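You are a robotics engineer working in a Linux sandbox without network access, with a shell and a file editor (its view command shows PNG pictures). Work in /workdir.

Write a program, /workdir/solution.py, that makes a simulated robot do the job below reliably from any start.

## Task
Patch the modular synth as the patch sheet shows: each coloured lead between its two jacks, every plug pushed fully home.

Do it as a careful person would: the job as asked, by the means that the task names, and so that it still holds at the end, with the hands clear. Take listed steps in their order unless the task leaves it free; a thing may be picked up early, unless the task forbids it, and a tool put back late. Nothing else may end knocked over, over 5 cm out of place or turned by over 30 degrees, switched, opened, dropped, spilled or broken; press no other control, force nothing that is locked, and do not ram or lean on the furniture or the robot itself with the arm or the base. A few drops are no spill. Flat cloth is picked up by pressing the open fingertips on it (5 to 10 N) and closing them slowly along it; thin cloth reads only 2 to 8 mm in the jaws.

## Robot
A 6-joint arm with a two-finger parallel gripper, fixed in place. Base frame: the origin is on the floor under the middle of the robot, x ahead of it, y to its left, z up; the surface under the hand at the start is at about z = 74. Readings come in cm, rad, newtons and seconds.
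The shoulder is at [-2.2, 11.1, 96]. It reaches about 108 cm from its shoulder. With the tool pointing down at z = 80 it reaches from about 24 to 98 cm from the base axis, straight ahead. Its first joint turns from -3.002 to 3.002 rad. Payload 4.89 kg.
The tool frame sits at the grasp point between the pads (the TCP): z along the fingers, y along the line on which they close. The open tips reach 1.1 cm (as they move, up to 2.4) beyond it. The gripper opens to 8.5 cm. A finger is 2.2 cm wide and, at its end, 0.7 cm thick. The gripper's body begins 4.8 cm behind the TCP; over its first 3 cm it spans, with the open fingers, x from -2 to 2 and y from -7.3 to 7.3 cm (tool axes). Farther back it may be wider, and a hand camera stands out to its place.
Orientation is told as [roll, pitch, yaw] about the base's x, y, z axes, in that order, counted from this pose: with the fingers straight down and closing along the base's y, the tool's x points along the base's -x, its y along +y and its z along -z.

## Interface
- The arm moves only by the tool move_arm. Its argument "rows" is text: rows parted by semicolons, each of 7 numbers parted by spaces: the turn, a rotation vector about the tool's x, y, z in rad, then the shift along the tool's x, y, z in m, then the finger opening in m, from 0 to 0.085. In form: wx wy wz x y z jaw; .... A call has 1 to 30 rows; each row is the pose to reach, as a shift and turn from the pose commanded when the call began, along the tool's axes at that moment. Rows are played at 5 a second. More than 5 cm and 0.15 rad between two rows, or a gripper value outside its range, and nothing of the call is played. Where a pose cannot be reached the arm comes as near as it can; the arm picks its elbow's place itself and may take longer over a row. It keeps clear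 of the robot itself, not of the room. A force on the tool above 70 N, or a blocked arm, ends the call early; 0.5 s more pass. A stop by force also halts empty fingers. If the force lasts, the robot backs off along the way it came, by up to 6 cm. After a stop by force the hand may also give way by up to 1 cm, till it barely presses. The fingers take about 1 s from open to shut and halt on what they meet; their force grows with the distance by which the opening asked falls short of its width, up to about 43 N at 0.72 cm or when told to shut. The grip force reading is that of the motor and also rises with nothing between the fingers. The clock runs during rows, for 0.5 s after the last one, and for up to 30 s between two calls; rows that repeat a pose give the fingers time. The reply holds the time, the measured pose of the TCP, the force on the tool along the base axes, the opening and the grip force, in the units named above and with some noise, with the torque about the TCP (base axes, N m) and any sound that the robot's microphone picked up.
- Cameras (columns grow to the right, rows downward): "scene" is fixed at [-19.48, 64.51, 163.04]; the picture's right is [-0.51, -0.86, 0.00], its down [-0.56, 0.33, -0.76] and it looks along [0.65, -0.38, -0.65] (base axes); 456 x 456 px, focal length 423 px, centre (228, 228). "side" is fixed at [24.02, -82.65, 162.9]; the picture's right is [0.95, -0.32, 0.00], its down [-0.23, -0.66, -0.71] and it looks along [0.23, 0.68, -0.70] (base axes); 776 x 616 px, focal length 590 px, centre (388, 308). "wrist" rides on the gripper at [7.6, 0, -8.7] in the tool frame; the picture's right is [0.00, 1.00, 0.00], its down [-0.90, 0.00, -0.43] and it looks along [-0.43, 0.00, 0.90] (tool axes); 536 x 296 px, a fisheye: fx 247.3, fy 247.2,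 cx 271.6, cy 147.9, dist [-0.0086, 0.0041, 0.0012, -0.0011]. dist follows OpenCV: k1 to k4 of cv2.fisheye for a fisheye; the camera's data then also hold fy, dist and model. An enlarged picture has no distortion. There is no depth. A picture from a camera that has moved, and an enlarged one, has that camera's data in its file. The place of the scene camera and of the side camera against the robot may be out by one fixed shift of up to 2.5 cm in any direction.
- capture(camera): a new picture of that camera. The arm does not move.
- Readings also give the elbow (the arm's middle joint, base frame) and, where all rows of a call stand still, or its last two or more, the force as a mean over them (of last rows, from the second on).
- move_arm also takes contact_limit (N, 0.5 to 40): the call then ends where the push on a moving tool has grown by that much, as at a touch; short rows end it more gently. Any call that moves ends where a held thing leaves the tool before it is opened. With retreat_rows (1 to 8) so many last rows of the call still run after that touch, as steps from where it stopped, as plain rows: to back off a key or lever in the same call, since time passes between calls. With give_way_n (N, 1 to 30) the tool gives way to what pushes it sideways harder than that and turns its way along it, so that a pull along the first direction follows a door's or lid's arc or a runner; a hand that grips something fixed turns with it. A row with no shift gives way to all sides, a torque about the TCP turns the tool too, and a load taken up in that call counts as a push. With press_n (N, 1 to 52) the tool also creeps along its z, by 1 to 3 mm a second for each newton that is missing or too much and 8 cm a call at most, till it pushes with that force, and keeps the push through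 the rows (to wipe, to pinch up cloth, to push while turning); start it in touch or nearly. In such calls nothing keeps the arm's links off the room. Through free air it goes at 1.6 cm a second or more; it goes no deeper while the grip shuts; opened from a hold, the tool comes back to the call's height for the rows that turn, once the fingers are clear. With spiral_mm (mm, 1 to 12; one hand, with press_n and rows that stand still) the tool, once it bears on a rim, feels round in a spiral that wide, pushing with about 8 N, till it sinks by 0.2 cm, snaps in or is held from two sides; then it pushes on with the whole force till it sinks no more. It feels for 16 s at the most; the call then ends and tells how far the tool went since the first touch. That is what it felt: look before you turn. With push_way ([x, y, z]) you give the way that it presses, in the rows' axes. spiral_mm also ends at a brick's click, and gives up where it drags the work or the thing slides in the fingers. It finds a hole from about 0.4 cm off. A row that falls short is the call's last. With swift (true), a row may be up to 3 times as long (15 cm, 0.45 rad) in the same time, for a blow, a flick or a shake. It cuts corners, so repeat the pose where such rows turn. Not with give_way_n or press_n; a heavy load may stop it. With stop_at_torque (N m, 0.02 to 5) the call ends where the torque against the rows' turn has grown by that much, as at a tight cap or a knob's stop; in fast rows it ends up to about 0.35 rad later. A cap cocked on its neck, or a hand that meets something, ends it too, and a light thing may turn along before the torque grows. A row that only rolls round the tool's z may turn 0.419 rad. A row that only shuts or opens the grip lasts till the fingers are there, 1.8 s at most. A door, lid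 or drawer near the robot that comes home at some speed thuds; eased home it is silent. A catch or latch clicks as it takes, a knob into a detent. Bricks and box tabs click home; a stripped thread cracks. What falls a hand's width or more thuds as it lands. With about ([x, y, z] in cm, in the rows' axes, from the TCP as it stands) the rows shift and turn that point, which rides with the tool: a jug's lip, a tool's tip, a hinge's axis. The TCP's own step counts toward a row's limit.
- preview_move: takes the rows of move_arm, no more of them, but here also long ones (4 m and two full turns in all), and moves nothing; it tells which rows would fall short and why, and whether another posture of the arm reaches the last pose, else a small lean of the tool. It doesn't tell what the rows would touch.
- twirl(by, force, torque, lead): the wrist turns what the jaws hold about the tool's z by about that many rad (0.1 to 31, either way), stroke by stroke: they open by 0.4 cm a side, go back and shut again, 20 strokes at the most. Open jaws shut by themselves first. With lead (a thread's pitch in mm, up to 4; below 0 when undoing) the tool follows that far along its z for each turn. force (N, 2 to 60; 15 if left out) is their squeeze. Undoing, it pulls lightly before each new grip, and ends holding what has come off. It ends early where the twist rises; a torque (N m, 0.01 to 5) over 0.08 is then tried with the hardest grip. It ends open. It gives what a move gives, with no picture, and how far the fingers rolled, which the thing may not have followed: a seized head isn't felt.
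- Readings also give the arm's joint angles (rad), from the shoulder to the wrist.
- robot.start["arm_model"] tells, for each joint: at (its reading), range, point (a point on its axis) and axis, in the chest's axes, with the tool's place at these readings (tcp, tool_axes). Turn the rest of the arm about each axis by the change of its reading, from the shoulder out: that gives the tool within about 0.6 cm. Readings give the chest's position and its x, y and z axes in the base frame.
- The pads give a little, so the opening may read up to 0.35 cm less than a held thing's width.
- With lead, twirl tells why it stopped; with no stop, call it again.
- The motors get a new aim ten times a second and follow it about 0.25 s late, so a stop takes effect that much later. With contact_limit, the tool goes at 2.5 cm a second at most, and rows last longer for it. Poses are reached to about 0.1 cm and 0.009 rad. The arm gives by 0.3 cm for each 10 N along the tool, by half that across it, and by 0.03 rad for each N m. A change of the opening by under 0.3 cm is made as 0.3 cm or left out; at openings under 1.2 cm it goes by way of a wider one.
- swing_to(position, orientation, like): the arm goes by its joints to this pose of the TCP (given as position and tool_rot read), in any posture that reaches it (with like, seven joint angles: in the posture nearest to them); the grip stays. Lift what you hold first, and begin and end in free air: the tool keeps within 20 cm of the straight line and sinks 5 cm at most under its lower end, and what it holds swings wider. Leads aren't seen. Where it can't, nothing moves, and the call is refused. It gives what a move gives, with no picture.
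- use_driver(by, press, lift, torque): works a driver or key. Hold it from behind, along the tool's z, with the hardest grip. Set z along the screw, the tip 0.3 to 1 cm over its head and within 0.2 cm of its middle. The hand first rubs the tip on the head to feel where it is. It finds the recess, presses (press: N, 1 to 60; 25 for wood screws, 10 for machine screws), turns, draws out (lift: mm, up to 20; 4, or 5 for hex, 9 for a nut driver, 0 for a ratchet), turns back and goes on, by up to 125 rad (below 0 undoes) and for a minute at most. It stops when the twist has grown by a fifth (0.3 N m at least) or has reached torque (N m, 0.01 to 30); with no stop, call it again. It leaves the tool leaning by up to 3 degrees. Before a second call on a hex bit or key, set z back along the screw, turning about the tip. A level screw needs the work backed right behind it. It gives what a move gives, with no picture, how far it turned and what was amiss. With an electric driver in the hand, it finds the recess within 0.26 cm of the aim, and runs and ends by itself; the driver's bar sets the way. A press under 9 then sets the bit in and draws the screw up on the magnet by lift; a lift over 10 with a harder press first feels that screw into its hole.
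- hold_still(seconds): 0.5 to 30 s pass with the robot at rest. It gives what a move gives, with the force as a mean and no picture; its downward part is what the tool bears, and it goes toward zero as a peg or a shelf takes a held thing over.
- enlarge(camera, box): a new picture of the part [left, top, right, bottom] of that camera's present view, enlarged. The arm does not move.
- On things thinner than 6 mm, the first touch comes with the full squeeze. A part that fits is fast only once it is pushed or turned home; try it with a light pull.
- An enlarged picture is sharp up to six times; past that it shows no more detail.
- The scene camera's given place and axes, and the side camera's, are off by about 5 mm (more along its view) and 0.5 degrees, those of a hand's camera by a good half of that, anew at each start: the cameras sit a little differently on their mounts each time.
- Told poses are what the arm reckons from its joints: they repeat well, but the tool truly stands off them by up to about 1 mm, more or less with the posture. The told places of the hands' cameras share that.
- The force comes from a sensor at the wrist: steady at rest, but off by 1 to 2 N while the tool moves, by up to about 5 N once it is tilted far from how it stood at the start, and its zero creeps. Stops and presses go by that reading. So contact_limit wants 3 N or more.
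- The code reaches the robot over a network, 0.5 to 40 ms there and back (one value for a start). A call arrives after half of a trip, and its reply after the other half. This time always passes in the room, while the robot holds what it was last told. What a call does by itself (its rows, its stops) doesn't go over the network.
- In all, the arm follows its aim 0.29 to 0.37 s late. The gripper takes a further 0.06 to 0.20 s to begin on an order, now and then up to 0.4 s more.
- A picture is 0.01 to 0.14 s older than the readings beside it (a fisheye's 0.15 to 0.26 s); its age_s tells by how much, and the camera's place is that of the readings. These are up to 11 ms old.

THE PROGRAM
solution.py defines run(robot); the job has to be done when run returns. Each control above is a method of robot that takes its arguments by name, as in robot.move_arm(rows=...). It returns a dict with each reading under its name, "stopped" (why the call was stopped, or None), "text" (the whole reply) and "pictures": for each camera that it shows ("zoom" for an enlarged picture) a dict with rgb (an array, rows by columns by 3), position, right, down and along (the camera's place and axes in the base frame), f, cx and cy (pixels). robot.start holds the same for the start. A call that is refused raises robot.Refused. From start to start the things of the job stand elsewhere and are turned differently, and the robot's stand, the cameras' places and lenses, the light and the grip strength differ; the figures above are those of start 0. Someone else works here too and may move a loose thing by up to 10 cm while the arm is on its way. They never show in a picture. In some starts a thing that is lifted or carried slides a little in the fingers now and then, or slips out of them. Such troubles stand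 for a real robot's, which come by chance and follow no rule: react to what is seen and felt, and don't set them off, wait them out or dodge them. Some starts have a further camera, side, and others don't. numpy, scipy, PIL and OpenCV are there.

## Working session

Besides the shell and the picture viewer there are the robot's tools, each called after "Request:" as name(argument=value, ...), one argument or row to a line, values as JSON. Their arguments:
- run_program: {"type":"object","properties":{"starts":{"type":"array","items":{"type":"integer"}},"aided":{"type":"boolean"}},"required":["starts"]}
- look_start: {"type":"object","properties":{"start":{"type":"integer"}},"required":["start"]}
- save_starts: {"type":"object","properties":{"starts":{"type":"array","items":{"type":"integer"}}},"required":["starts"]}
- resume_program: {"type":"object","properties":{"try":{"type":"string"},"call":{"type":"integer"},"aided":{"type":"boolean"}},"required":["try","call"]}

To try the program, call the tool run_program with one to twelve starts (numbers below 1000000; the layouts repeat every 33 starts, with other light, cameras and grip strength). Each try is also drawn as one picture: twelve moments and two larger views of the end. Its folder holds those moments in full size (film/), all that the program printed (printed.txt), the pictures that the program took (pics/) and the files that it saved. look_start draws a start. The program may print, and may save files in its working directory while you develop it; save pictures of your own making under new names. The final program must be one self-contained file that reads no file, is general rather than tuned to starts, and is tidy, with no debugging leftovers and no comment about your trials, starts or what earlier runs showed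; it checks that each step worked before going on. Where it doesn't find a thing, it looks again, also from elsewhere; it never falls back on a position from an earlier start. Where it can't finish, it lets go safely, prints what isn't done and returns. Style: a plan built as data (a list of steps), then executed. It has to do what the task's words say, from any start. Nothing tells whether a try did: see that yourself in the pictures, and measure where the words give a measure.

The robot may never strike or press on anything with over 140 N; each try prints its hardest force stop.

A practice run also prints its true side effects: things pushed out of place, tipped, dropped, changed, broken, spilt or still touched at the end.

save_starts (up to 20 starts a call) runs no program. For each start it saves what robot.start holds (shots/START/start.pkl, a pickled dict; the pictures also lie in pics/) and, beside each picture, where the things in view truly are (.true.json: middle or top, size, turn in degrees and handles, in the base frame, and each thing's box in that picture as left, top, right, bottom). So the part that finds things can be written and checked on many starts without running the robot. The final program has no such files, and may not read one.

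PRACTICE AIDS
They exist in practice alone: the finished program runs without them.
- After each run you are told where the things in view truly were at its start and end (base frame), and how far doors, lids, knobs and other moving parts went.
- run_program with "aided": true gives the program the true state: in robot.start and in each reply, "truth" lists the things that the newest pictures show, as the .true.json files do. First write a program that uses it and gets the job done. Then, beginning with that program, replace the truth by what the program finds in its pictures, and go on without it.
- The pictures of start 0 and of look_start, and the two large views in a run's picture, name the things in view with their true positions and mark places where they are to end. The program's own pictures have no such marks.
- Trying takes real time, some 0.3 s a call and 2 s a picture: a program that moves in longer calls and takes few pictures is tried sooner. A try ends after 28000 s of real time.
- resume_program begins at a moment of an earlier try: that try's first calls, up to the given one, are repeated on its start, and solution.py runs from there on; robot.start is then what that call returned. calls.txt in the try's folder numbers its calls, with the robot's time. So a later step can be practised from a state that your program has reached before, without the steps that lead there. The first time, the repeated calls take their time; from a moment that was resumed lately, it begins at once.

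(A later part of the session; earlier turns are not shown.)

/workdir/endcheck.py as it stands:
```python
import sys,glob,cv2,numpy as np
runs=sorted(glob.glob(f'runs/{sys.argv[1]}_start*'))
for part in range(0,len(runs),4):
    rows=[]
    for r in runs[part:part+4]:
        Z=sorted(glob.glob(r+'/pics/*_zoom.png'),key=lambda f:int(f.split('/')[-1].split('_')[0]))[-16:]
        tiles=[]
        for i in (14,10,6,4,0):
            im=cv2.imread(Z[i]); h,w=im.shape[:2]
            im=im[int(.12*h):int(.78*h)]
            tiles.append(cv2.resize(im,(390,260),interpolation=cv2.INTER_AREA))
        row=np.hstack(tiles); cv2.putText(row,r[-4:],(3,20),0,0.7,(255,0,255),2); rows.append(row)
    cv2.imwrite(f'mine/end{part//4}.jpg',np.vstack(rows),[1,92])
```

View /workdir/mine/end0.jpg

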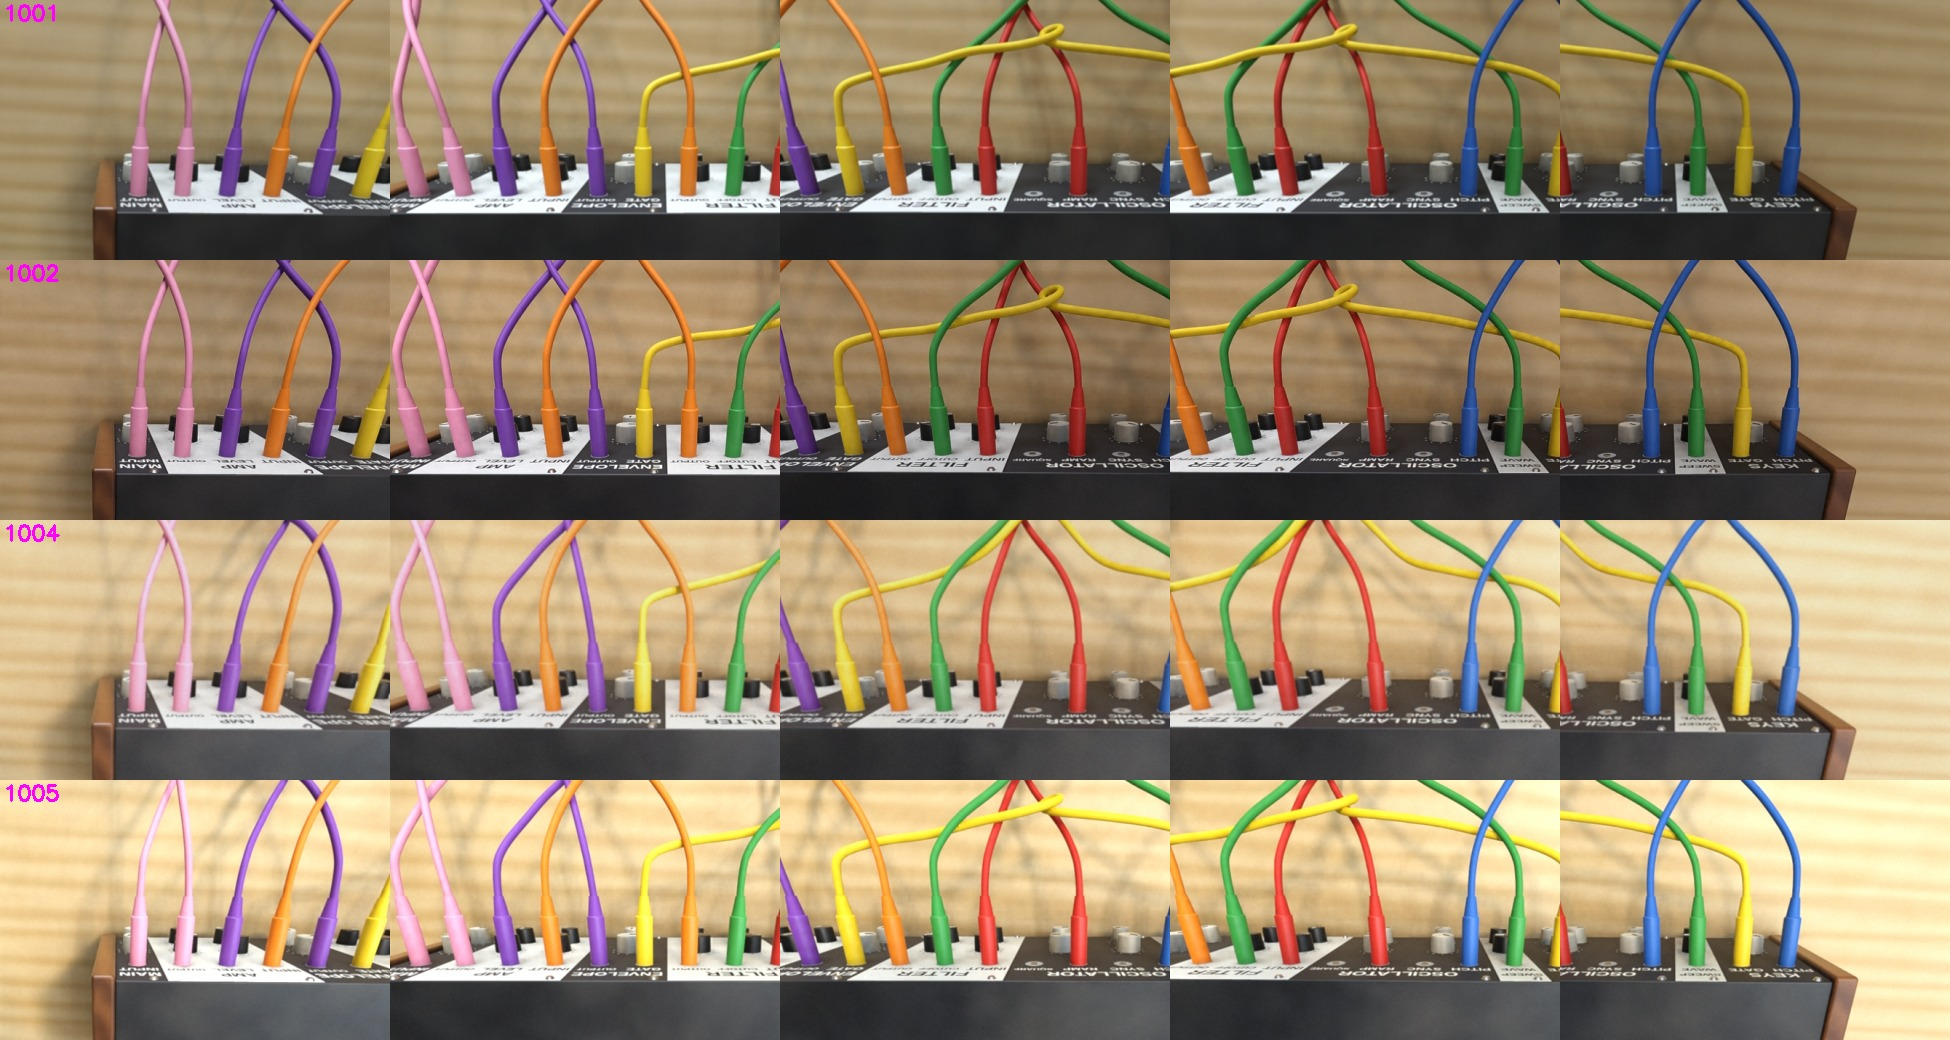

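View /workdir/mine/end1.jpg

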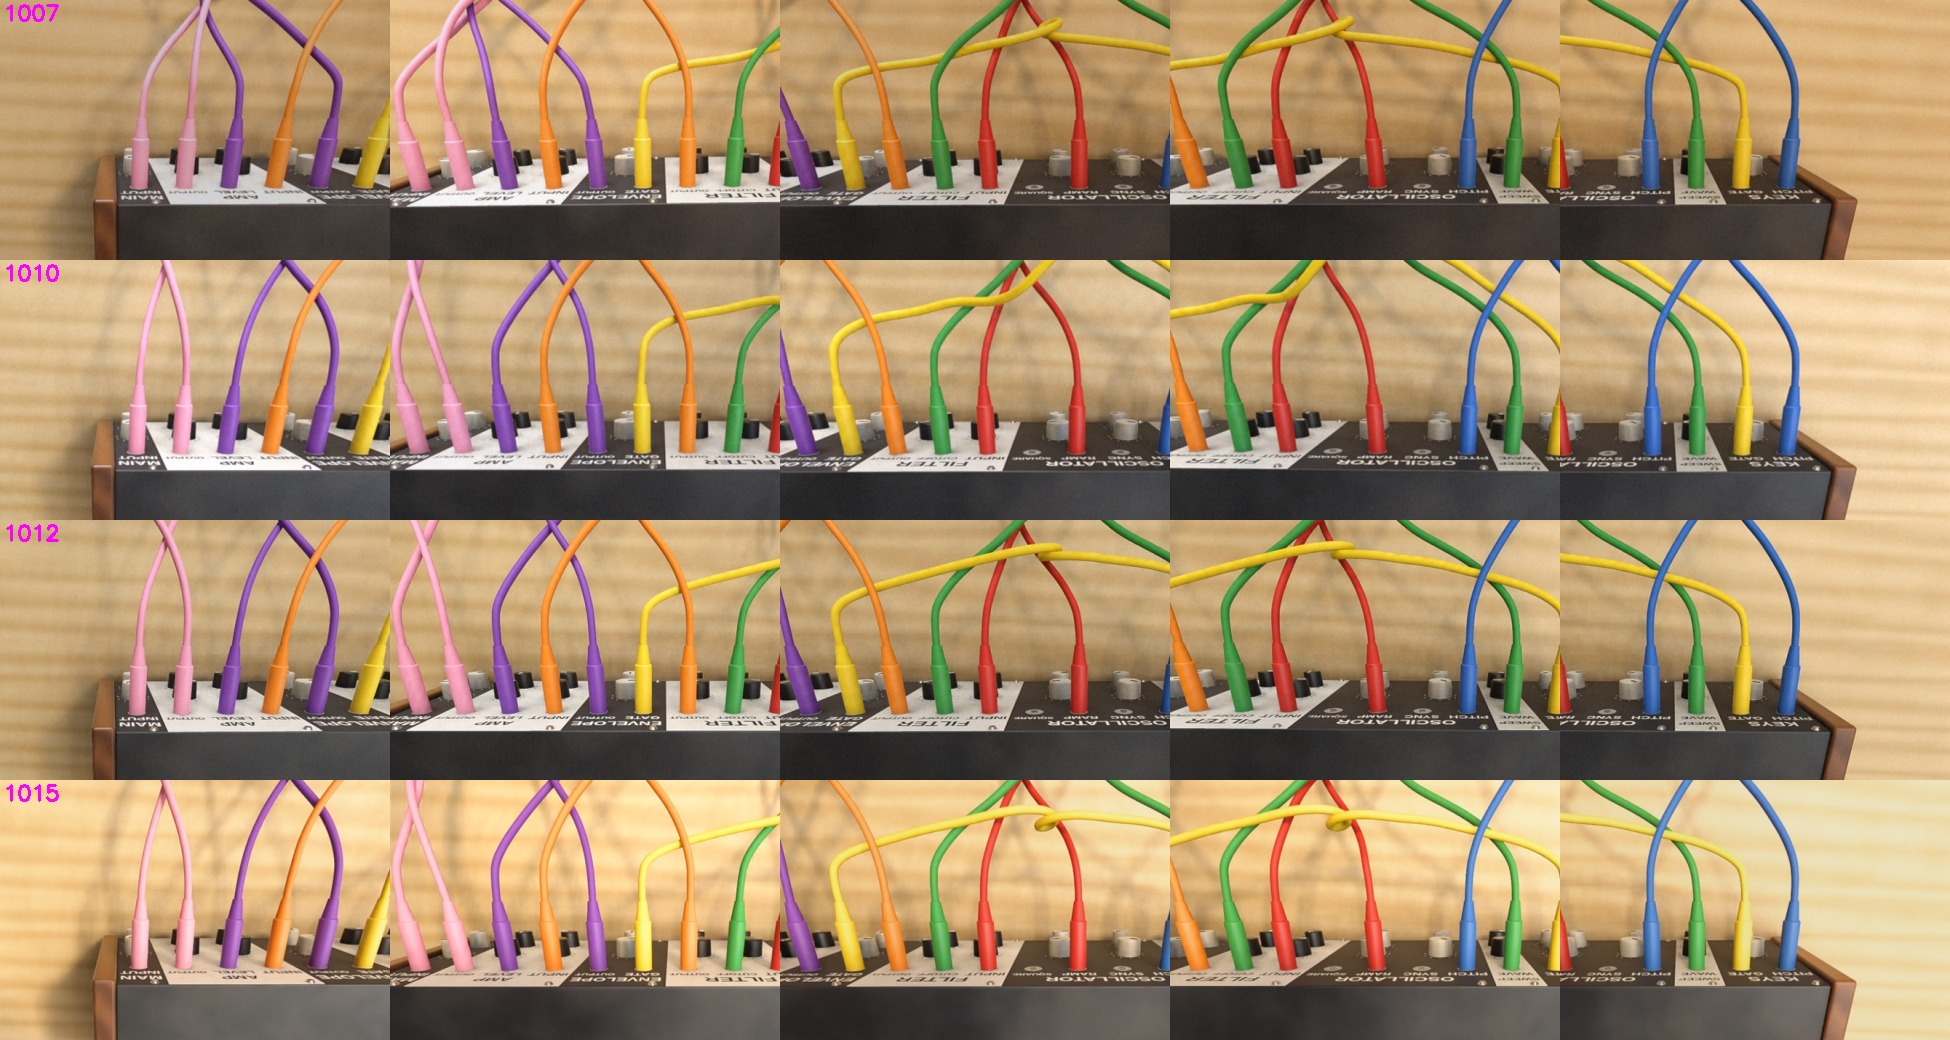

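View /workdir/mine/end2.jpg

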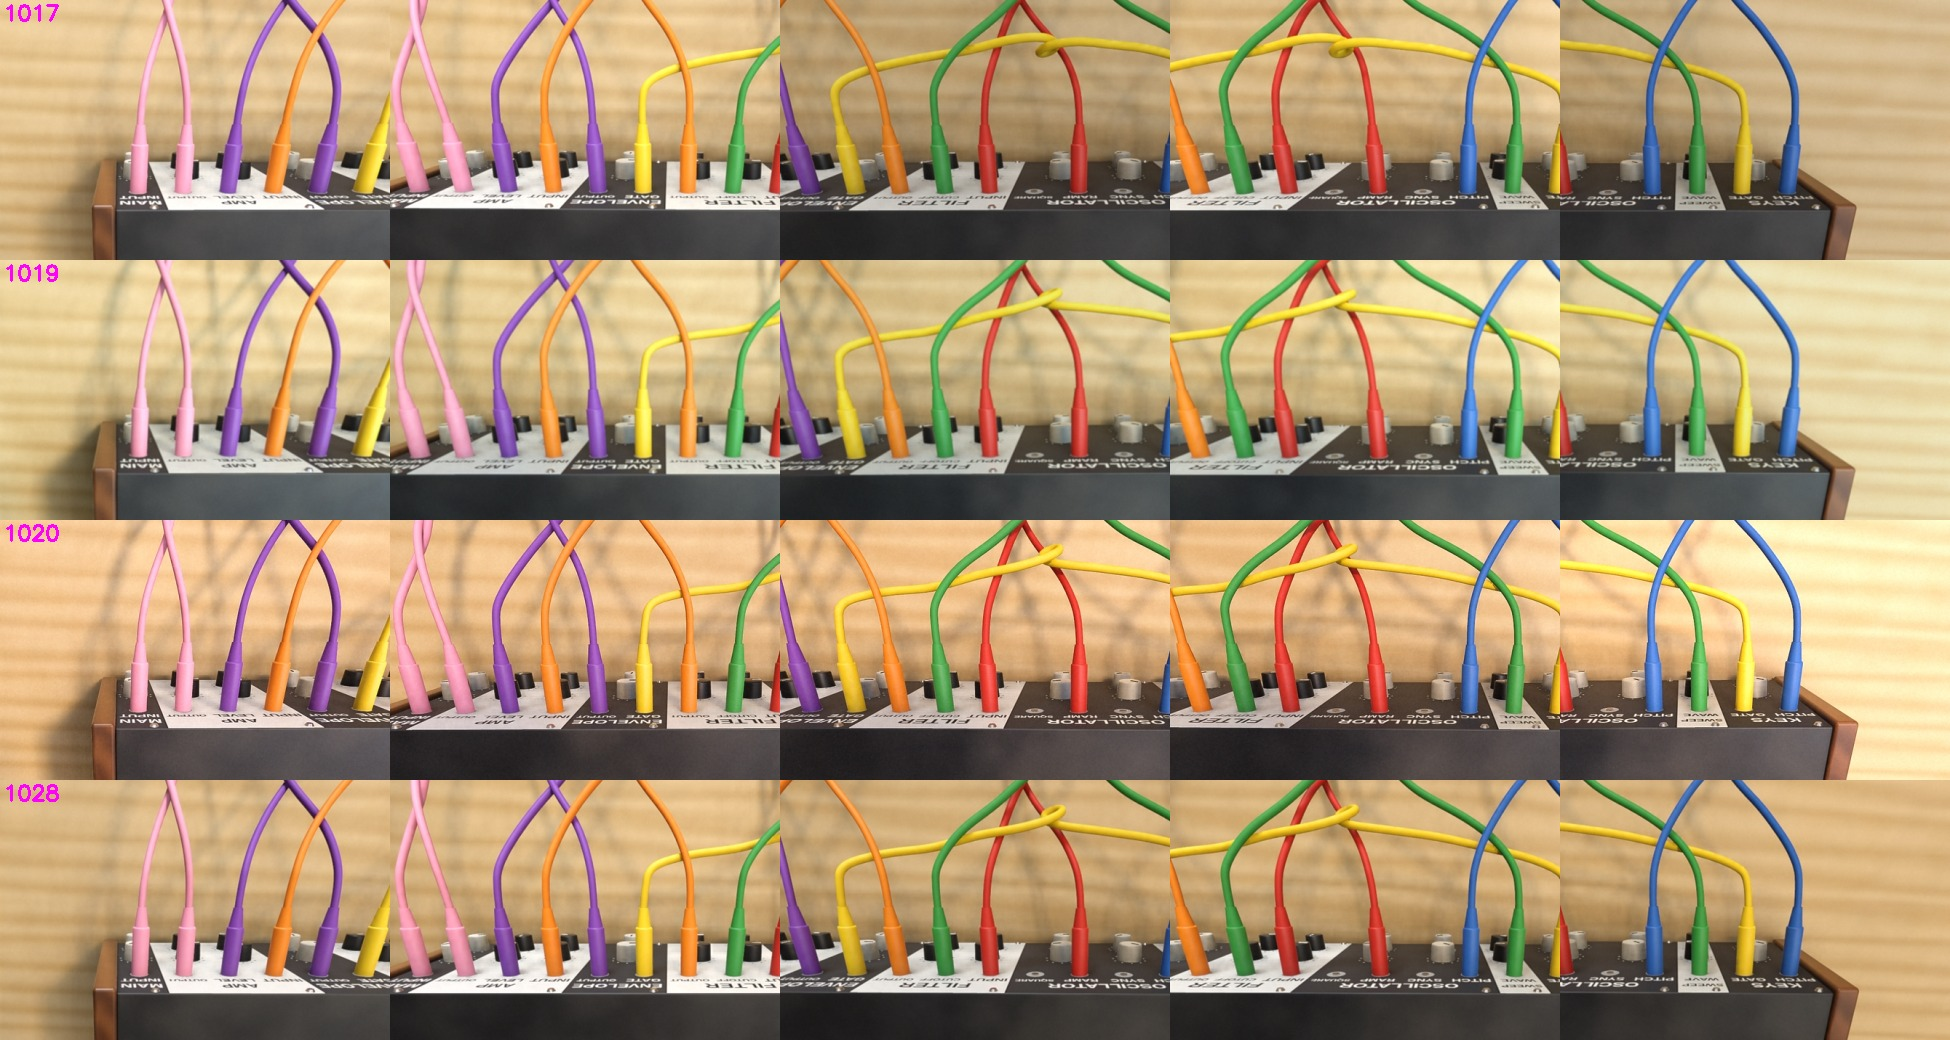

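Request:
run_program(
  starts=[33000,33001,33002,33003,33004,33006,33007,33008,33009,33010,33013,33016],
)

```text
start 33000: the program ran to its end; ended at 1482 s after 681 calls; force stops 0; side effects: none; picture: runs/032_start33000/film.png
truly, at the start (base frame, cm): blue synth lead middle [67.9, 59.9, 74.2]; blue synth plug middle [76.0, 66.5, 74.5], turned 72.0 degrees; blue synth plug middle [78.0, 62.8, 74.5], turned 28.0 degrees; yellow synth lead middle [59.1, -32.4, 75.1]; yellow synth plug middle [69.3, -29.9, 75.4], turned -34.0 degrees; yellow synth plug middle [69.4, -34.1, 75.4], turned -73.0 degrees; green synth lead middle [56.1, 46.6, 75.1]; green synth plug middle [66.3, 49.0, 75.4], turned 83.0 degrees; green synth plug middle [66.5, 44.8, 75.4], turned -55.0 degrees; red synth lead middle [43.5, 3.6, 75.1]; red synth plug middle [41.0, 13.8, 75.4], turned 163.0 degrees; red synth plug middle [45.2, 14.0, 75.4], turned 169.0 degrees; orange synth lead middle [60.6, -54.8, 74.2]; orange synth plug middle [68.9, -48.4, 74.5], turned -23.0 degrees; orange synth plug middle [70.7, -52.2, 74.5], turned -52.0 degrees; purple synth lead middle [42.3, 35.1, 75.1]
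truly, at the end (base frame, cm): blue synth lead middle [46.3, 21.9, 81.5]; blue synth plug middle [54.4, 26.9, 84.7], turned 91.0 degrees; blue synth plug middle [54.7, 19.0, 84.7], turned 92.0 degrees; yellow synth lead middle [49.4, 12.0, 83.8]; yellow synth plug middle [54.5, 24.2, 84.7], turned 92.0 degrees; yellow synth plug middle [55.5, 0.4, 84.7], turned -89.0 degrees; green synth lead middle [46.8, 13.2, 83.0]; green synth plug middle [55.3, 5.7, 84.7], turned -88.0 degrees; green synth plug middle [54.6, 21.6, 84.7], turned -87.0 degrees; red synth lead middle [46.9, 9.9, 80.5]; red synth plug middle [54.9, 13.6, 84.7], turned 89.0 degrees; red synth plug middle [55.1, 8.4, 84.7], turned 92.0 degrees; orange synth lead middle [46.4, -1.1, 82.6]; orange synth plug middle [55.7, -4.9, 84.7], turned 80.0 degrees; orange synth plug middle [55.4, 3.0, 84.7], turned 93.0 degrees; purple synth lead middle [47.0, -5.0, 81.1]
All plugs are home.

start 33001: the program ran to its end; ended at 1464 s after 692 calls; force stops 0; side effects: none; picture: runs/032_start33001/film.png
truly, at the start (base frame, cm): blue synth lead middle [18.2, 83.2, 74.2]; blue synth plug middle [18.5, 93.7, 74.5], turned 12.0 degrees; blue synth plug middle [22.6, 92.8, 74.5], turned 60.0 degrees; yellow synth lead middle [80.8, 20.1, 75.1]; yellow synth plug middle [86.8, 28.7, 75.4], turned 7.0 degrees; yellow synth plug middle [89.7, 25.7, 75.4], turned -32.0 degrees; green synth lead middle [26.4, 77.4, 75.1]; green synth plug middle [32.4, 86.0, 75.4], turned 125.0 degrees; green synth plug middle [35.3, 82.9, 75.4], turned -17.0 degrees; red synth lead middle [45.3, 36.8, 75.1]; red synth plug middle [36.7, 42.8, 75.4], turned -155.0 degrees; red synth plug middle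 [39.7, 45.7, 75.4], turned -149.0 degrees; orange synth lead middle [88.2, -7.0, 74.2]; orange synth plug middle [88.4, 3.5, 74.5], turned 53.0 degrees; orange synth plug middle [92.5, 2.6, 74.5], turned 19.0 degrees; purple synth lead middle [23.6, 59.6, 75.1]
truly, at the end (base frame, cm): blue synth lead middle [34.5, 52.3, 82.3]; blue synth plug middle [43.6, 55.7, 84.7], turned -47.0 degrees; blue synth plug middle [38.1, 61.4, 84.7], turned 84.0 degrees; yellow synth lead middle [44.1, 46.8, 83.9]; yellow synth plug middle [39.9, 59.4, 84.7], turned 133.0 degrees; yellow synth plug middle [56.3, 42.2, 84.7], turned -49.0 degrees; green synth lead middle [41.7, 46.3, 82.3]; green synth plug middle [52.7, 46.1, 84.7], turned -46.0 degrees; green synth plug middle [41.8, 57.5, 84.7], turned 80.0 degrees; red synth lead middle [43.6, 43.7, 80.5]; red synth plug middle [47.2, 51.8, 84.7], turned 82.0 degrees; red synth plug middle [50.9, 48.0, 84.7], turned 134.0 degrees; orange synth lead middle [50.5, 35.0, 83.0]; orange synth plug middle [60.0, 38.4, 84.7], turned 125.0 degrees; orange synth plug middle [54.6, 44.1, 84.7], turned 134.0 degrees; purple synth lead middle [53.6, 33.1, 80.7]
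All plugs are home.

start 33002: the program ran to its end; ended at 1456 s after 680 calls; force stops 0; side effects: none; picture: runs/032_start33002/film.png
truly, at the start (base frame, cm): blue synth lead middle [44.7, 66.9, 74.2]; blue synth plug middle [55.2, 67.8, 74.5], turned 37.0 degrees; blue synth plug middle [54.7, 63.6, 74.5], turned -6.0 degrees; yellow synth lead middle [58.1, -32.5, 75.1]; yellow synth plug middle [68.3, -30.4, 75.4], turned -44.0 degrees; yellow synth plug middle [68.3, -34.6, 75.4], turned -77.0 degrees; green synth lead middle [58.0, 46.5, 75.1]; green synth plug middle [68.4, 48.6, 75.4], turned 81.0 degrees; green synth plug middle [68.4, 44.4, 75.4], turned -58.0 degrees; red synth lead middle [43.8, 4.0, 75.1]; red synth plug middle [41.7, 14.3, 75.4], turned 162.0 degrees; red synth plug middle [45.9, 14.3, 75.4], turned 167.0 degrees; orange synth lead middle [56.0, -54.2, 74.2]; orange synth plug middle [66.1, -51.6, 74.5], turned -46.0 degrees; orange synth plug middle [66.3, -55.8, 74.5], turned -76.0 degrees; purple synth lead middle [43.8, 35.5, 75.1]
truly, at the end (base frame, cm): blue synth lead middle [46.5, 22.6, 82.7]; blue synth plug middle [55.7, 18.8, 84.7], turned -91.0 degrees; blue synth plug middle [55.7, 26.7, 84.7], turned 84.0 degrees; yellow synth lead middle [50.0, 12.0, 83.9]; yellow synth plug middle [55.7, 24.1, 84.7], turned 90.0 degrees; yellow synth plug middle [55.8, 0.3, 84.7], turned -103.0 degrees; green synth lead middle [47.8, 13.3, 82.3]; green synth plug middle [55.7, 5.6, 84.7], turned -89.0 degrees; green synth plug middle [55.7, 21.4, 84.7], turned -85.0 degrees; red synth lead middle [47.5, 10.1, 80.6]; red synth plug middle [55.7, 13.5, 84.7], turned 74.0 degrees; red synth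 plug middle [55.7, 8.2, 84.7], turned 90.0 degrees; orange synth lead middle [46.7, -0.8, 82.7]; orange synth plug middle [55.8, -5.0, 84.7], turned 88.0 degrees; orange synth plug middle [55.8, 2.9, 84.7], turned 90.0 degrees; purple synth lead middle [47.1, -4.8, 81.2]
All plugs are home.

start 33003: the program ran to its end; ended at 1457 s after 674 calls; force stops 0; side effects: none; picture: runs/032_start33003/film.png
truly, at the start (base frame, cm): blue synth lead middle [43.8, 57.4, 74.2]; blue synth plug middle [50.3, 65.6, 74.5], turned 84.0 degrees; blue synth plug middle [53.0, 62.3, 74.5], turned 40.0 degrees; yellow synth lead middle [58.1, -32.5, 75.1]; yellow synth plug middle [68.3, -30.4, 75.4], turned -36.0 degrees; yellow synth plug middle [68.3, -34.6, 75.4], turned -74.0 degrees; green synth lead middle [58.0, 46.5, 75.1]; green synth plug middle [68.3, 48.6, 75.4], turned 81.0 degrees; green synth plug middle [68.3, 44.4, 75.4], turned -58.0 degrees; red synth lead middle [43.8, 4.0, 75.1]; red synth plug middle [41.7, 14.3, 75.4], turned 161.0 degrees; red synth plug middle [45.9, 14.3, 75.4], turned 166.0 degrees; orange synth lead middle [57.0, -40.4, 74.2]; orange synth plug middle [67.1, -43.8, 74.5], turned -90.0 degrees; orange synth plug middle [64.6, -47.2, 74.5], turned -117.0 degrees; purple synth lead middle [43.8, 35.6, 75.1]
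truly, at the end (base frame, cm): blue synth lead middle [46.5, 22.7, 82.7]; blue synth plug middle [55.6, 18.9, 84.7], turned -90.0 degrees; blue synth plug middle [55.6, 26.8, 84.7], turned 88.0 degrees; yellow synth lead middle [50.0, 12.2, 83.9]; yellow synth plug middle [55.6, 24.2, 84.7], turned 90.0 degrees; yellow synth plug middle [55.6, 0.4, 84.7], turned 90.0 degrees; green synth lead middle [47.7, 13.4, 82.3]; green synth plug middle [55.6, 5.7, 84.7], turned -89.0 degrees; green synth plug middle [55.6, 21.5, 84.7], turned -78.0 degrees; red synth lead middle [47.4, 10.2, 80.6]; red synth plug middle [55.6, 13.6, 84.7], turned -79.0 degrees; red synth plug middle [55.6, 8.3, 84.7], turned 90.0 degrees; orange synth lead middle [46.6, -0.8, 82.5]; orange synth plug middle [55.6, -4.9, 84.7], turned 89.0 degrees; orange synth plug middle [55.6, 3.0, 84.7], turned 91.0 degrees; purple synth lead middle [47.5, -4.2, 80.6]
All plugs are home.

start 33004: the program ran to its end; ended at 1542 s after 700 calls; force stops 0; side effects: none; picture: runs/032_start33004/film.png
truly, at the start (base frame, cm): blue synth lead middle [-1.6, 81.9, 74.2]; blue synth plug middle [6.3, 88.7, 74.5], turned 73.0 degrees; blue synth plug middle [8.4, 85.1, 74.5], turned 29.0 degrees; yellow synth lead middle [82.2, 22.0, 75.1]; yellow synth plug middle [87.7, 30.9, 75.4], turned 2.0 degrees; yellow synth plug middle [90.8, 28.0, 75.4], turned -31.0 degrees; green synth lead middle [24.7, 76.3, 75.1]; green synth plug middle [30.3, 85.2, 75.4], turned 128.0 degrees; green synth plug middle [33.4, 82.3, 75.4], turned -12.0 degrees; red synth lead middle [45.8, 36.7, 75.1]; red synth plug middle [36.9, 42.3, 75.4], turned -152.0 degrees; red synth plug middle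 [39.8, 45.3, 75.4], turned -146.0 degrees; orange synth lead middle [95.6, -3.0, 74.2]; orange synth plug middle [96.2, 7.4, 74.5], turned 165.0 degrees; orange synth plug middle [100.3, 6.4, 74.5], turned 165.0 degrees; purple synth lead middle [22.9, 58.4, 75.1]
truly, at the end (base frame, cm): blue synth lead middle [34.4, 51.8, 82.4]; blue synth plug middle [43.3, 55.8, 84.7], turned -44.0 degrees; blue synth plug middle [37.6, 61.3, 84.7], turned -40.0 degrees; yellow synth lead middle [44.4, 47.2, 83.7]; yellow synth plug middle [39.5, 59.4, 84.7], turned 133.0 degrees; yellow synth plug middle [56.8, 43.1, 84.7], turned 136.0 degrees; green synth lead middle [41.8, 46.3, 82.7]; green synth plug middle [52.9, 46.7, 84.7], turned -44.0 degrees; green synth plug middle [41.5, 57.6, 84.7], turned -43.0 degrees; red synth lead middle [43.9, 43.9, 80.5]; red synth plug middle [47.2, 52.2, 84.7], turned 134.0 degrees; red synth plug middle [51.0, 48.5, 84.7], turned 137.0 degrees; orange synth lead middle [51.3, 35.6, 82.7]; orange synth plug middle [60.6, 39.4, 84.7], turned 135.0 degrees; orange synth plug middle [54.9, 44.9, 84.7], turned 135.0 degrees; purple synth lead middle [54.4, 34.1, 80.6]
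All plugs are home.

start 33006: the program ran to its end; ended at 1573 s after 726 calls; force stops 0; side effects: none; picture: runs/032_start33006/film.png
truly, at the start (base frame, cm): blue synth lead middle [15.5, 70.3, 74.2]; blue synth plug middle [20.2, 79.6, 74.5], turned 95.0 degrees; blue synth plug middle [23.5, 77.0, 74.5], turned 52.0 degrees; yellow synth lead middle [81.7, 7.5, 75.1]; yellow synth plug middle [87.5, 16.2, 75.4], turned 1.0 degrees; yellow synth plug middle [90.5, 13.3, 75.4], turned -32.0 degrees; green synth lead middle [25.8, 63.3, 75.1]; green synth plug middle [31.6, 72.1, 75.4], turned 126.0 degrees; green synth plug middle [34.6, 69.1, 75.4], turned -13.0 degrees; red synth lead middle [45.8, 23.2, 75.1]; red synth plug middle [37.0, 29.0, 75.4], turned -153.0 degrees; red synth plug middle [40.0, 32.0, 75.4], turned -148.0 degrees; orange synth lead middle [82.6, -13.8, 74.2]; orange synth plug middle [91.2, -7.8, 74.5], turned -25.0 degrees; orange synth plug middle [92.9, -11.6, 74.5], turned -54.0 degrees; purple synth lead middle [23.5, 45.5, 75.1]
truly, at the end (base frame, cm): blue synth lead middle [34.7, 38.3, 82.6]; blue synth plug middle [43.9, 42.0, 84.7], turned -45.0 degrees; blue synth plug middle [38.2, 47.6, 84.7], turned 134.0 degrees; yellow synth lead middle [44.7, 33.3, 83.9]; yellow synth plug middle [40.1, 45.7, 84.7], turned 135.0 degrees; yellow synth plug middle [57.1, 29.0, 84.7], turned 135.0 degrees; green synth lead middle [42.2, 32.6, 82.3]; green synth plug middle [53.3, 32.7, 84.7], turned -44.0 degrees; green synth plug middle [42.0, 43.9, 84.7], turned 33.0 degrees; red synth lead middle [44.2, 30.1, 80.6]; red synth plug middle [47.7, 38.3, 84.7], turned 133.0 degrees; red synth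 plug middle [51.4, 34.6, 84.7], turned 136.0 degrees; orange synth lead middle [51.5, 21.7, 82.6]; orange synth plug middle [60.9, 25.3, 84.7], turned 133.0 degrees; orange synth plug middle [55.2, 30.9, 84.7], turned 135.0 degrees; purple synth lead middle [54.5, 19.4, 81.2]
All plugs are home.

start 33007: the program ran to its end; ended at 1665 s after 758 calls; force stops 0; side effects: none; picture: runs/032_start33007/film.png
truly, at the start (base frame, cm): blue synth lead middle [6.1, 80.2, 74.2]; blue synth plug middle [13.0, 88.1, 74.5], turned 81.0 degrees; blue synth plug middle [15.6, 84.8, 74.5], turned 38.0 degrees; yellow synth lead middle [78.2, 18.1, 75.1]; yellow synth plug middle [84.0, 26.8, 75.4], turned 1.0 degrees; yellow synth plug middle [86.9, 23.9, 75.4], turned -32.0 degrees; green synth lead middle [22.2, 73.9, 75.1]; green synth plug middle [28.1, 82.7, 75.4], turned 126.0 degrees; green synth plug middle [31.1, 79.7, 75.4], turned -13.0 degrees; red synth lead middle [42.3, 33.8, 75.1]; red synth plug middle [33.5, 39.6, 75.4], turned -153.0 degrees; red synth plug middle [36.4, 42.6, 75.4], turned -148.0 degrees; orange synth lead middle [89.5, 6.1, 74.2]; orange synth plug middle [98.8, 11.0, 74.5], turned -33.0 degrees; orange synth plug middle [100.0, 6.9, 74.5], turned -62.0 degrees; purple synth lead middle [20.0, 56.1, 75.1]
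truly, at the end (base frame, cm): blue synth lead middle [31.2, 49.3, 82.0]; blue synth plug middle [40.2, 52.9, 84.7], turned -45.0 degrees; blue synth plug middle [34.6, 58.5, 84.7], turned -42.0 degrees; yellow synth lead middle [40.5, 43.8, 82.9]; yellow synth plug middle [53.2, 39.7, 84.7], turned -45.0 degrees; yellow synth plug middle [36.4, 56.6, 84.7], turned 134.0 degrees; green synth lead middle [38.4, 43.3, 82.5]; green synth plug middle [49.5, 43.5, 84.7], turned -45.0 degrees; green synth plug middle [38.3, 54.7, 84.7], turned -41.0 degrees; red synth lead middle [40.4, 40.8, 80.7]; red synth plug middle [43.9, 49.1, 84.7], turned 130.0 degrees; red synth plug middle [47.6, 45.4, 84.7], turned 135.0 degrees; orange synth lead middle [47.7, 32.4, 82.5]; orange synth plug middle [57.0, 36.0, 84.7], turned 134.0 degrees; orange synth plug middle [51.4, 41.6, 84.7], turned 133.0 degrees; purple synth lead middle [50.7, 30.7, 80.6]
pink lead, jack 15: stopped in row 7: the held thing left the tool; the commanded pose is now the measured one
All plugs are home.

start 33008: the program ran to its end; ended at 1568 s after 722 calls; force stops 0; side effects: none; picture: runs/032_start33008/film.png
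truly, at the start (base frame, cm): blue synth lead middle [-9.4, 76.4, 74.2]; blue synth plug middle [-3.8, 85.3, 74.5], turned 90.0 degrees; blue synth plug middle [-0.8, 82.4, 74.5], turned 47.0 degrees; yellow synth lead middle [71.1, 18.1, 75.1]; yellow synth plug middle [76.9, 26.8, 75.4], turned 1.0 degrees; yellow synth plug middle [79.9, 23.9, 75.4], turned -32.0 degrees; green synth lead middle [15.2, 73.9, 75.1]; green synth plug middle [21.0, 82.7, 75.4], turned 126.0 degrees; green synth plug middle [24.0, 79.7, 75.4], turned -13.0 degrees; red synth lead middle [35.2, 33.8, 75.1]; red synth plug middle [26.4, 39.6, 75.4], turned -153.0 degrees; red synth plug middle [29.4, 42.6, 75.4], turned -148.0 degrees; orange synth lead middle [84.4, 7.7, 74.2]; orange synth plug middle [88.3, 17.4, 74.5], turned 8.0 degrees; orange synth plug middle [91.8, 15.1, 74.5], turned -22.0 degrees; purple synth lead middle [12.9, 56.1, 75.1]
truly, at the end (base frame, cm): blue synth lead middle [24.1, 49.0, 82.4]; blue synth plug middle [33.1, 52.8, 84.7], turned -45.0 degrees; blue synth plug middle [27.5, 58.4, 84.7], turned -40.0 degrees; yellow synth lead middle [33.9, 44.1, 83.7]; yellow synth plug middle [29.3, 56.5, 84.7], turned 132.0 degrees; yellow synth plug middle [46.2, 39.7, 84.7], turned 135.0 degrees; green synth lead middle [31.4, 43.3, 82.7]; green synth plug middle [42.5, 43.4, 84.7], turned -45.0 degrees; green synth plug middle [31.2, 54.6, 84.7], turned -44.0 degrees; red synth lead middle [33.4, 40.8, 80.5]; red synth plug middle [36.9, 49.0, 84.7], turned 130.0 degrees; red synth plug middle [40.6, 45.3, 84.7], turned 136.0 degrees; orange synth lead middle [40.8, 32.5, 82.3]; orange synth plug middle [50.0, 36.0, 84.7], turned 128.0 degrees; orange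 synth plug middle [44.4, 41.6, 84.7], turned 135.0 degrees; purple synth lead middle [44.0, 30.0, 80.9]
All plugs are home.

start 33009: the program ran to its end; ended at 1576 s after 735 calls; force stops 0; side effects: none; picture: runs/032_start33009/film.png
truly, at the start (base frame, cm): blue synth lead middle [2.9, 67.7, 74.2]; blue synth plug middle [7.0, 77.4, 74.5], turned 99.0 degrees; blue synth plug middle [10.5, 75.0, 74.5], turned 56.0 degrees; yellow synth lead middle [78.2, 11.0, 75.1]; yellow synth plug middle [84.0, 19.8, 75.4], turned 2.0 degrees; yellow synth plug middle [86.9, 16.8, 75.4], turned -32.0 degrees; green synth lead middle [22.3, 66.9, 75.1]; green synth plug middle [28.1, 75.6, 75.4], turned 126.0 degrees; green synth plug middle [31.1, 72.7, 75.4], turned -14.0 degrees; red synth lead middle [42.3, 26.7, 75.1]; red synth plug middle [33.5, 32.6, 75.4], turned -153.0 degrees; red synth plug middle [36.5, 35.5, 75.4], turned -148.0 degrees; orange synth lead middle [75.3, -4.4, 74.2]; orange synth plug middle [84.1, 1.3, 74.5], turned -24.0 degrees; orange synth plug middle [85.6, -2.6, 74.5], turned -55.0 degrees; purple synth lead middle [20.0, 49.1, 75.1]
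truly, at the end (base frame, cm): blue synth lead middle [31.1, 42.0, 82.7]; blue synth plug middle [40.3, 45.8, 84.7], turned -46.0 degrees; blue synth plug middle [34.6, 51.4, 84.7], turned 48.0 degrees; yellow synth lead middle [41.1, 37.0, 84.0]; yellow synth plug middle [36.5, 49.5, 84.7], turned 132.0 degrees; yellow synth plug middle [53.4, 32.7, 84.7], turned -46.0 degrees; green synth lead middle [38.7, 36.3, 82.3]; green synth plug middle [49.7, 36.5, 84.7], turned -44.0 degrees; green synth plug middle [38.4, 47.6, 84.7], turned -37.0 degrees; red synth lead middle [40.6, 33.9, 80.6]; red synth plug middle [44.0, 42.0, 84.7], turned 126.0 degrees; red synth plug middle [47.8, 38.3, 84.7], turned 135.0 degrees; orange synth lead middle [47.8, 25.4, 82.7]; orange synth plug middle [57.2, 29.0, 84.7], turned 132.0 degrees; orange synth plug middle [51.6, 34.6, 84.7], turned 136.0 degrees; purple synth lead middle [50.9, 23.0, 81.2]
All plugs are home.

start 33010: the program ran to its end; ended at 1656 s after 775 calls; force stops 1, the hardest at 70 N; side effects: none; picture: runs/032_start33010/film.png
truly, at the start (base frame, cm): blue synth lead middle [20.7, 81.2, 74.2]; blue synth plug middle [21.7, 91.7, 74.5], turned 117.0 degrees; blue synth plug middle [25.7, 90.5, 74.5], turned 73.0 degrees; yellow synth lead middle [82.2, 7.3, 75.1]; yellow synth plug middle [88.2, 16.0, 75.4], turned -1.0 degrees; yellow synth plug middle [91.1, 12.9, 75.4], turned -34.0 degrees; green synth lead middle [27.7, 64.5, 75.1]; green synth plug middle [33.7, 73.1, 75.4], turned 125.0 degrees; green synth plug middle [36.6, 70.1, 75.4], turned -15.0 degrees; red synth lead middle [46.7, 23.9, 75.1]; red synth plug middle [38.1, 30.0, 75.4], turned -155.0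 degrees; red synth plug middle [41.1, 32.9, 75.4], turned -149.0 degrees; orange synth lead middle [82.7, -7.1, 74.2]; orange synth plug middle [89.3, 1.0, 74.5], turned -9.0 degrees; orange synth plug middle [91.9, -2.2, 74.5], turned -38.0 degrees; purple synth lead middle [25.0, 46.8, 75.1]
truly, at the end (base frame, cm): blue synth lead middle [36.0, 39.5, 82.3]; blue synth plug middle [45.1, 42.9, 84.7], turned -46.0 degrees; blue synth plug middle [39.6, 48.6, 84.7], turned 132.0 degrees; yellow synth lead middle [46.0, 34.3, 83.7]; yellow synth plug middle [41.5, 46.7, 84.7], turned 131.0 degrees; yellow synth plug middle [58.0, 29.6, 84.7], turned -48.0 degrees; green synth lead middle [43.1, 33.4, 82.8]; green synth plug middle [54.3, 33.4, 84.7], turned -47.0 degrees; green synth plug middle [43.3, 44.8, 84.7], turned 97.0 degrees; red synth lead middle [45.0, 31.0, 80.6]; red synth plug middle [48.8, 39.1, 84.7], turned 131.0 degrees; red synth plug middle [52.4, 35.3, 84.7], turned 134.0 degrees; orange synth lead middle [52.2, 22.4, 82.6]; orange synth plug middle [61.6, 25.7, 84.7], turned 128.0 degrees; orange synth plug middle [56.1, 31.4, 84.7], turned 134.0 degrees; purple synth lead middle [55.2, 19.9, 81.2]
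pink lead, jack 15: the pin did not find jack 15
All plugs are home.

start 33013: the program ran to its end; ended at 1507 s after 701 calls; force stops 0; side effects: none; picture: runs/032_start33013/film.png
truly, at the start (base frame, cm): blue synth lead middle [6.3, 91.2, 74.2]; blue synth plug middle [13.0, 99.3, 74.5], turned 83.0 degrees; blue synth plug middle [15.6, 96.0, 74.5], turned 39.0 degrees; yellow synth lead middle [71.1, 17.3, 75.1]; yellow synth plug middle [76.8, 26.1, 75.4], turned 1.0 degrees; yellow synth plug middle [79.8, 23.1, 75.4], turned -32.0 degrees; green synth lead middle [14.9, 72.9, 75.1]; green synth plug middle [20.7, 81.7, 75.4], turned 127.0 degrees; green synth plug middle [23.7, 78.7, 75.4], turned -13.0 degrees; red synth lead middle [35.1, 32.9, 75.1]; red synth plug middle [26.3, 38.7, 75.4], turned -153.0 degrees; red synth plug middle [29.3, 41.6, 75.4], turned -147.0 degrees; orange synth lead middle [87.8, 1.5, 74.2]; orange synth plug middle [91.4, 11.4, 74.5], turned 10.0 degrees; orange synth plug middle [95.0, 9.2, 74.5], turned -20.0 degrees; purple synth lead middle [12.7, 55.1, 75.1]
truly, at the end (base frame, cm): blue synth lead middle [23.9, 48.1, 82.2]; blue synth plug middle [32.9, 51.7, 84.7], turned -45.0 degrees; blue synth plug middle [27.2, 57.3, 84.7], turned -38.0 degrees; yellow synth lead middle [33.8, 43.0, 83.9]; yellow synth plug middle [29.1, 55.4, 84.7], turned 135.0 degrees; yellow synth plug middle [46.1, 38.8, 84.7], turned 135.0 degrees; green synth lead middle [31.3, 42.3, 82.3]; green synth plug middle [42.3, 42.5, 84.7], turned -44.0 degrees; green synth plug middle [31.0, 53.6, 84.7], turned -37.0 degrees; red synth lead middle [33.3, 39.8, 80.6]; red synth plug middle [36.7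, 48.0, 84.7], turned 131.0 degrees; red synth plug middle [40.5, 44.3, 84.7], turned 136.0 degrees; orange synth lead middle [40.6, 31.4, 82.7]; orange synth plug middle [49.9, 35.1, 84.7], turned -26.0 degrees; orange synth plug middle [44.3, 40.6, 84.7], turned 136.0 degrees; purple synth lead middle [43.7, 28.9, 81.2]
All plugs are home.

start 33016: the program ran to its end; ended at 1508 s after 706 calls; force stops 0; side effects: none; picture: runs/032_start33016/film.png
truly, at the start (base frame, cm): blue synth lead middle [10.5, 85.8, 74.2]; blue synth plug middle [14.9, 95.3, 74.5], turned 98.0 degrees; blue synth plug middle [18.3, 92.9, 74.5], turned 54.0 degrees; yellow synth lead middle [88.8, 21.6, 75.1]; yellow synth plug middle [94.6, 30.4, 75.4], turned 1.0 degrees; yellow synth plug middle [97.5, 27.4, 75.4], turned -32.0 degrees; green synth lead middle [32.9, 77.5, 75.1]; green synth plug middle [38.7, 86.2, 75.4], turned 126.0 degrees; green synth plug middle [41.7, 83.3, 75.4], turned -13.0 degrees; red synth lead middle [52.9, 37.3, 75.1]; red synth plug middle [44.1, 43.2, 75.4], turned -153.0 degrees; red synth plug middle [47.1, 46.1, 75.4], turned -148.0 degrees; orange synth lead middle [97.3, 4.6, 74.2]; orange synth plug middle [104.2, 12.4, 74.5], turned -12.0 degrees; orange synth plug middle [106.7, 9.0, 74.5], turned -41.0 degrees; purple synth lead middle [30.6, 59.7, 75.1]
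truly, at the end (base frame, cm): blue synth lead middle [41.7, 52.5, 82.3]; blue synth plug middle [50.7, 56.2, 84.7], turned -44.0 degrees; blue synth plug middle [45.1, 61.8, 84.7], turned -35.0 degrees; yellow synth lead middle [50.8, 46.9, 84.3]; yellow synth plug middle [47.0, 59.9, 84.7], turned -40.0 degrees; yellow synth plug middle [63.9, 43.2, 84.7], turned 135.0 degrees; green synth lead middle [48.9, 46.7, 82.6]; green synth plug middle [60.1, 46.9, 84.7], turned -45.0 degrees; green synth plug middle [48.9, 58.0, 84.7], turned -39.0 degrees; red synth lead middle [51.2, 44.2, 80.6]; red synth plug middle [54.5, 52.5, 84.7], turned 36.0 degrees; red synth plug middle [58.2, 48.8, 84.7], turned 135.0 degrees; orange synth lead middle [58.5, 36.0, 82.2]; orange synth plug middle [67.7, 39.4, 84.7], turned 135.0 degrees; orange synth plug middle [62.0, 45.0, 84.7], turned 135.0 degrees; purple synth lead middle [61.5, 33.6, 80.9]
All plugs are home.
```

```bash
cd /workdir && python3 endcheck.py 032 && head -5 runs/032_start33010/calls.txt | cut -c1-300; grep -n -i -E "stop|force|left" runs/032_start33010/calls.txt | cut -c1-250 | head -20; echo; grep -n -i -E "stop|force|left" runs/032_start33007/calls.txt | cut -c1-250 | head; cat mk.sh; ls src; ls *.py
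```

```text
1 1.7 s move_arm
2 4.3 s move_arm
3 4.3 s capture
4 7.5 s move_arm
5 7.5 s enlarge

cat src/*.py devlog.py > solution.py
a_geom.py
b_synth.py
c_plug.py
d_sheet.py
e_hand.py
f_job.py
base.py
body.py
c1.py
c2.py
c3.py
c4.py
c5.py
cand.py
cand2.py
dev.py
devlog.py
endcheck.py
f1.py
f2.py
f3.py
f4.py
f5.py
f6.py
fin.py
g1.py
g2.py
g3.py
g4.py
g5.py
k.py
lay.py
lay2.py
m.py
mkset.py
mont.py
resume.py
sh.py
solution.py
t1.py
t10.py
t11.py
t12.py
t13.py
t14.py
t15.py
t16.py
t17.py
t18.py
t18b.py
t18c.py
t18d.py
t19.py
t2.py
t20.py
t21.py
t22.py
t23.py
t3.py
t4.py
t5.py
t6.py
t7.py
t8.py
t9.py
tr.py
truthcheck.py
wb.py
```

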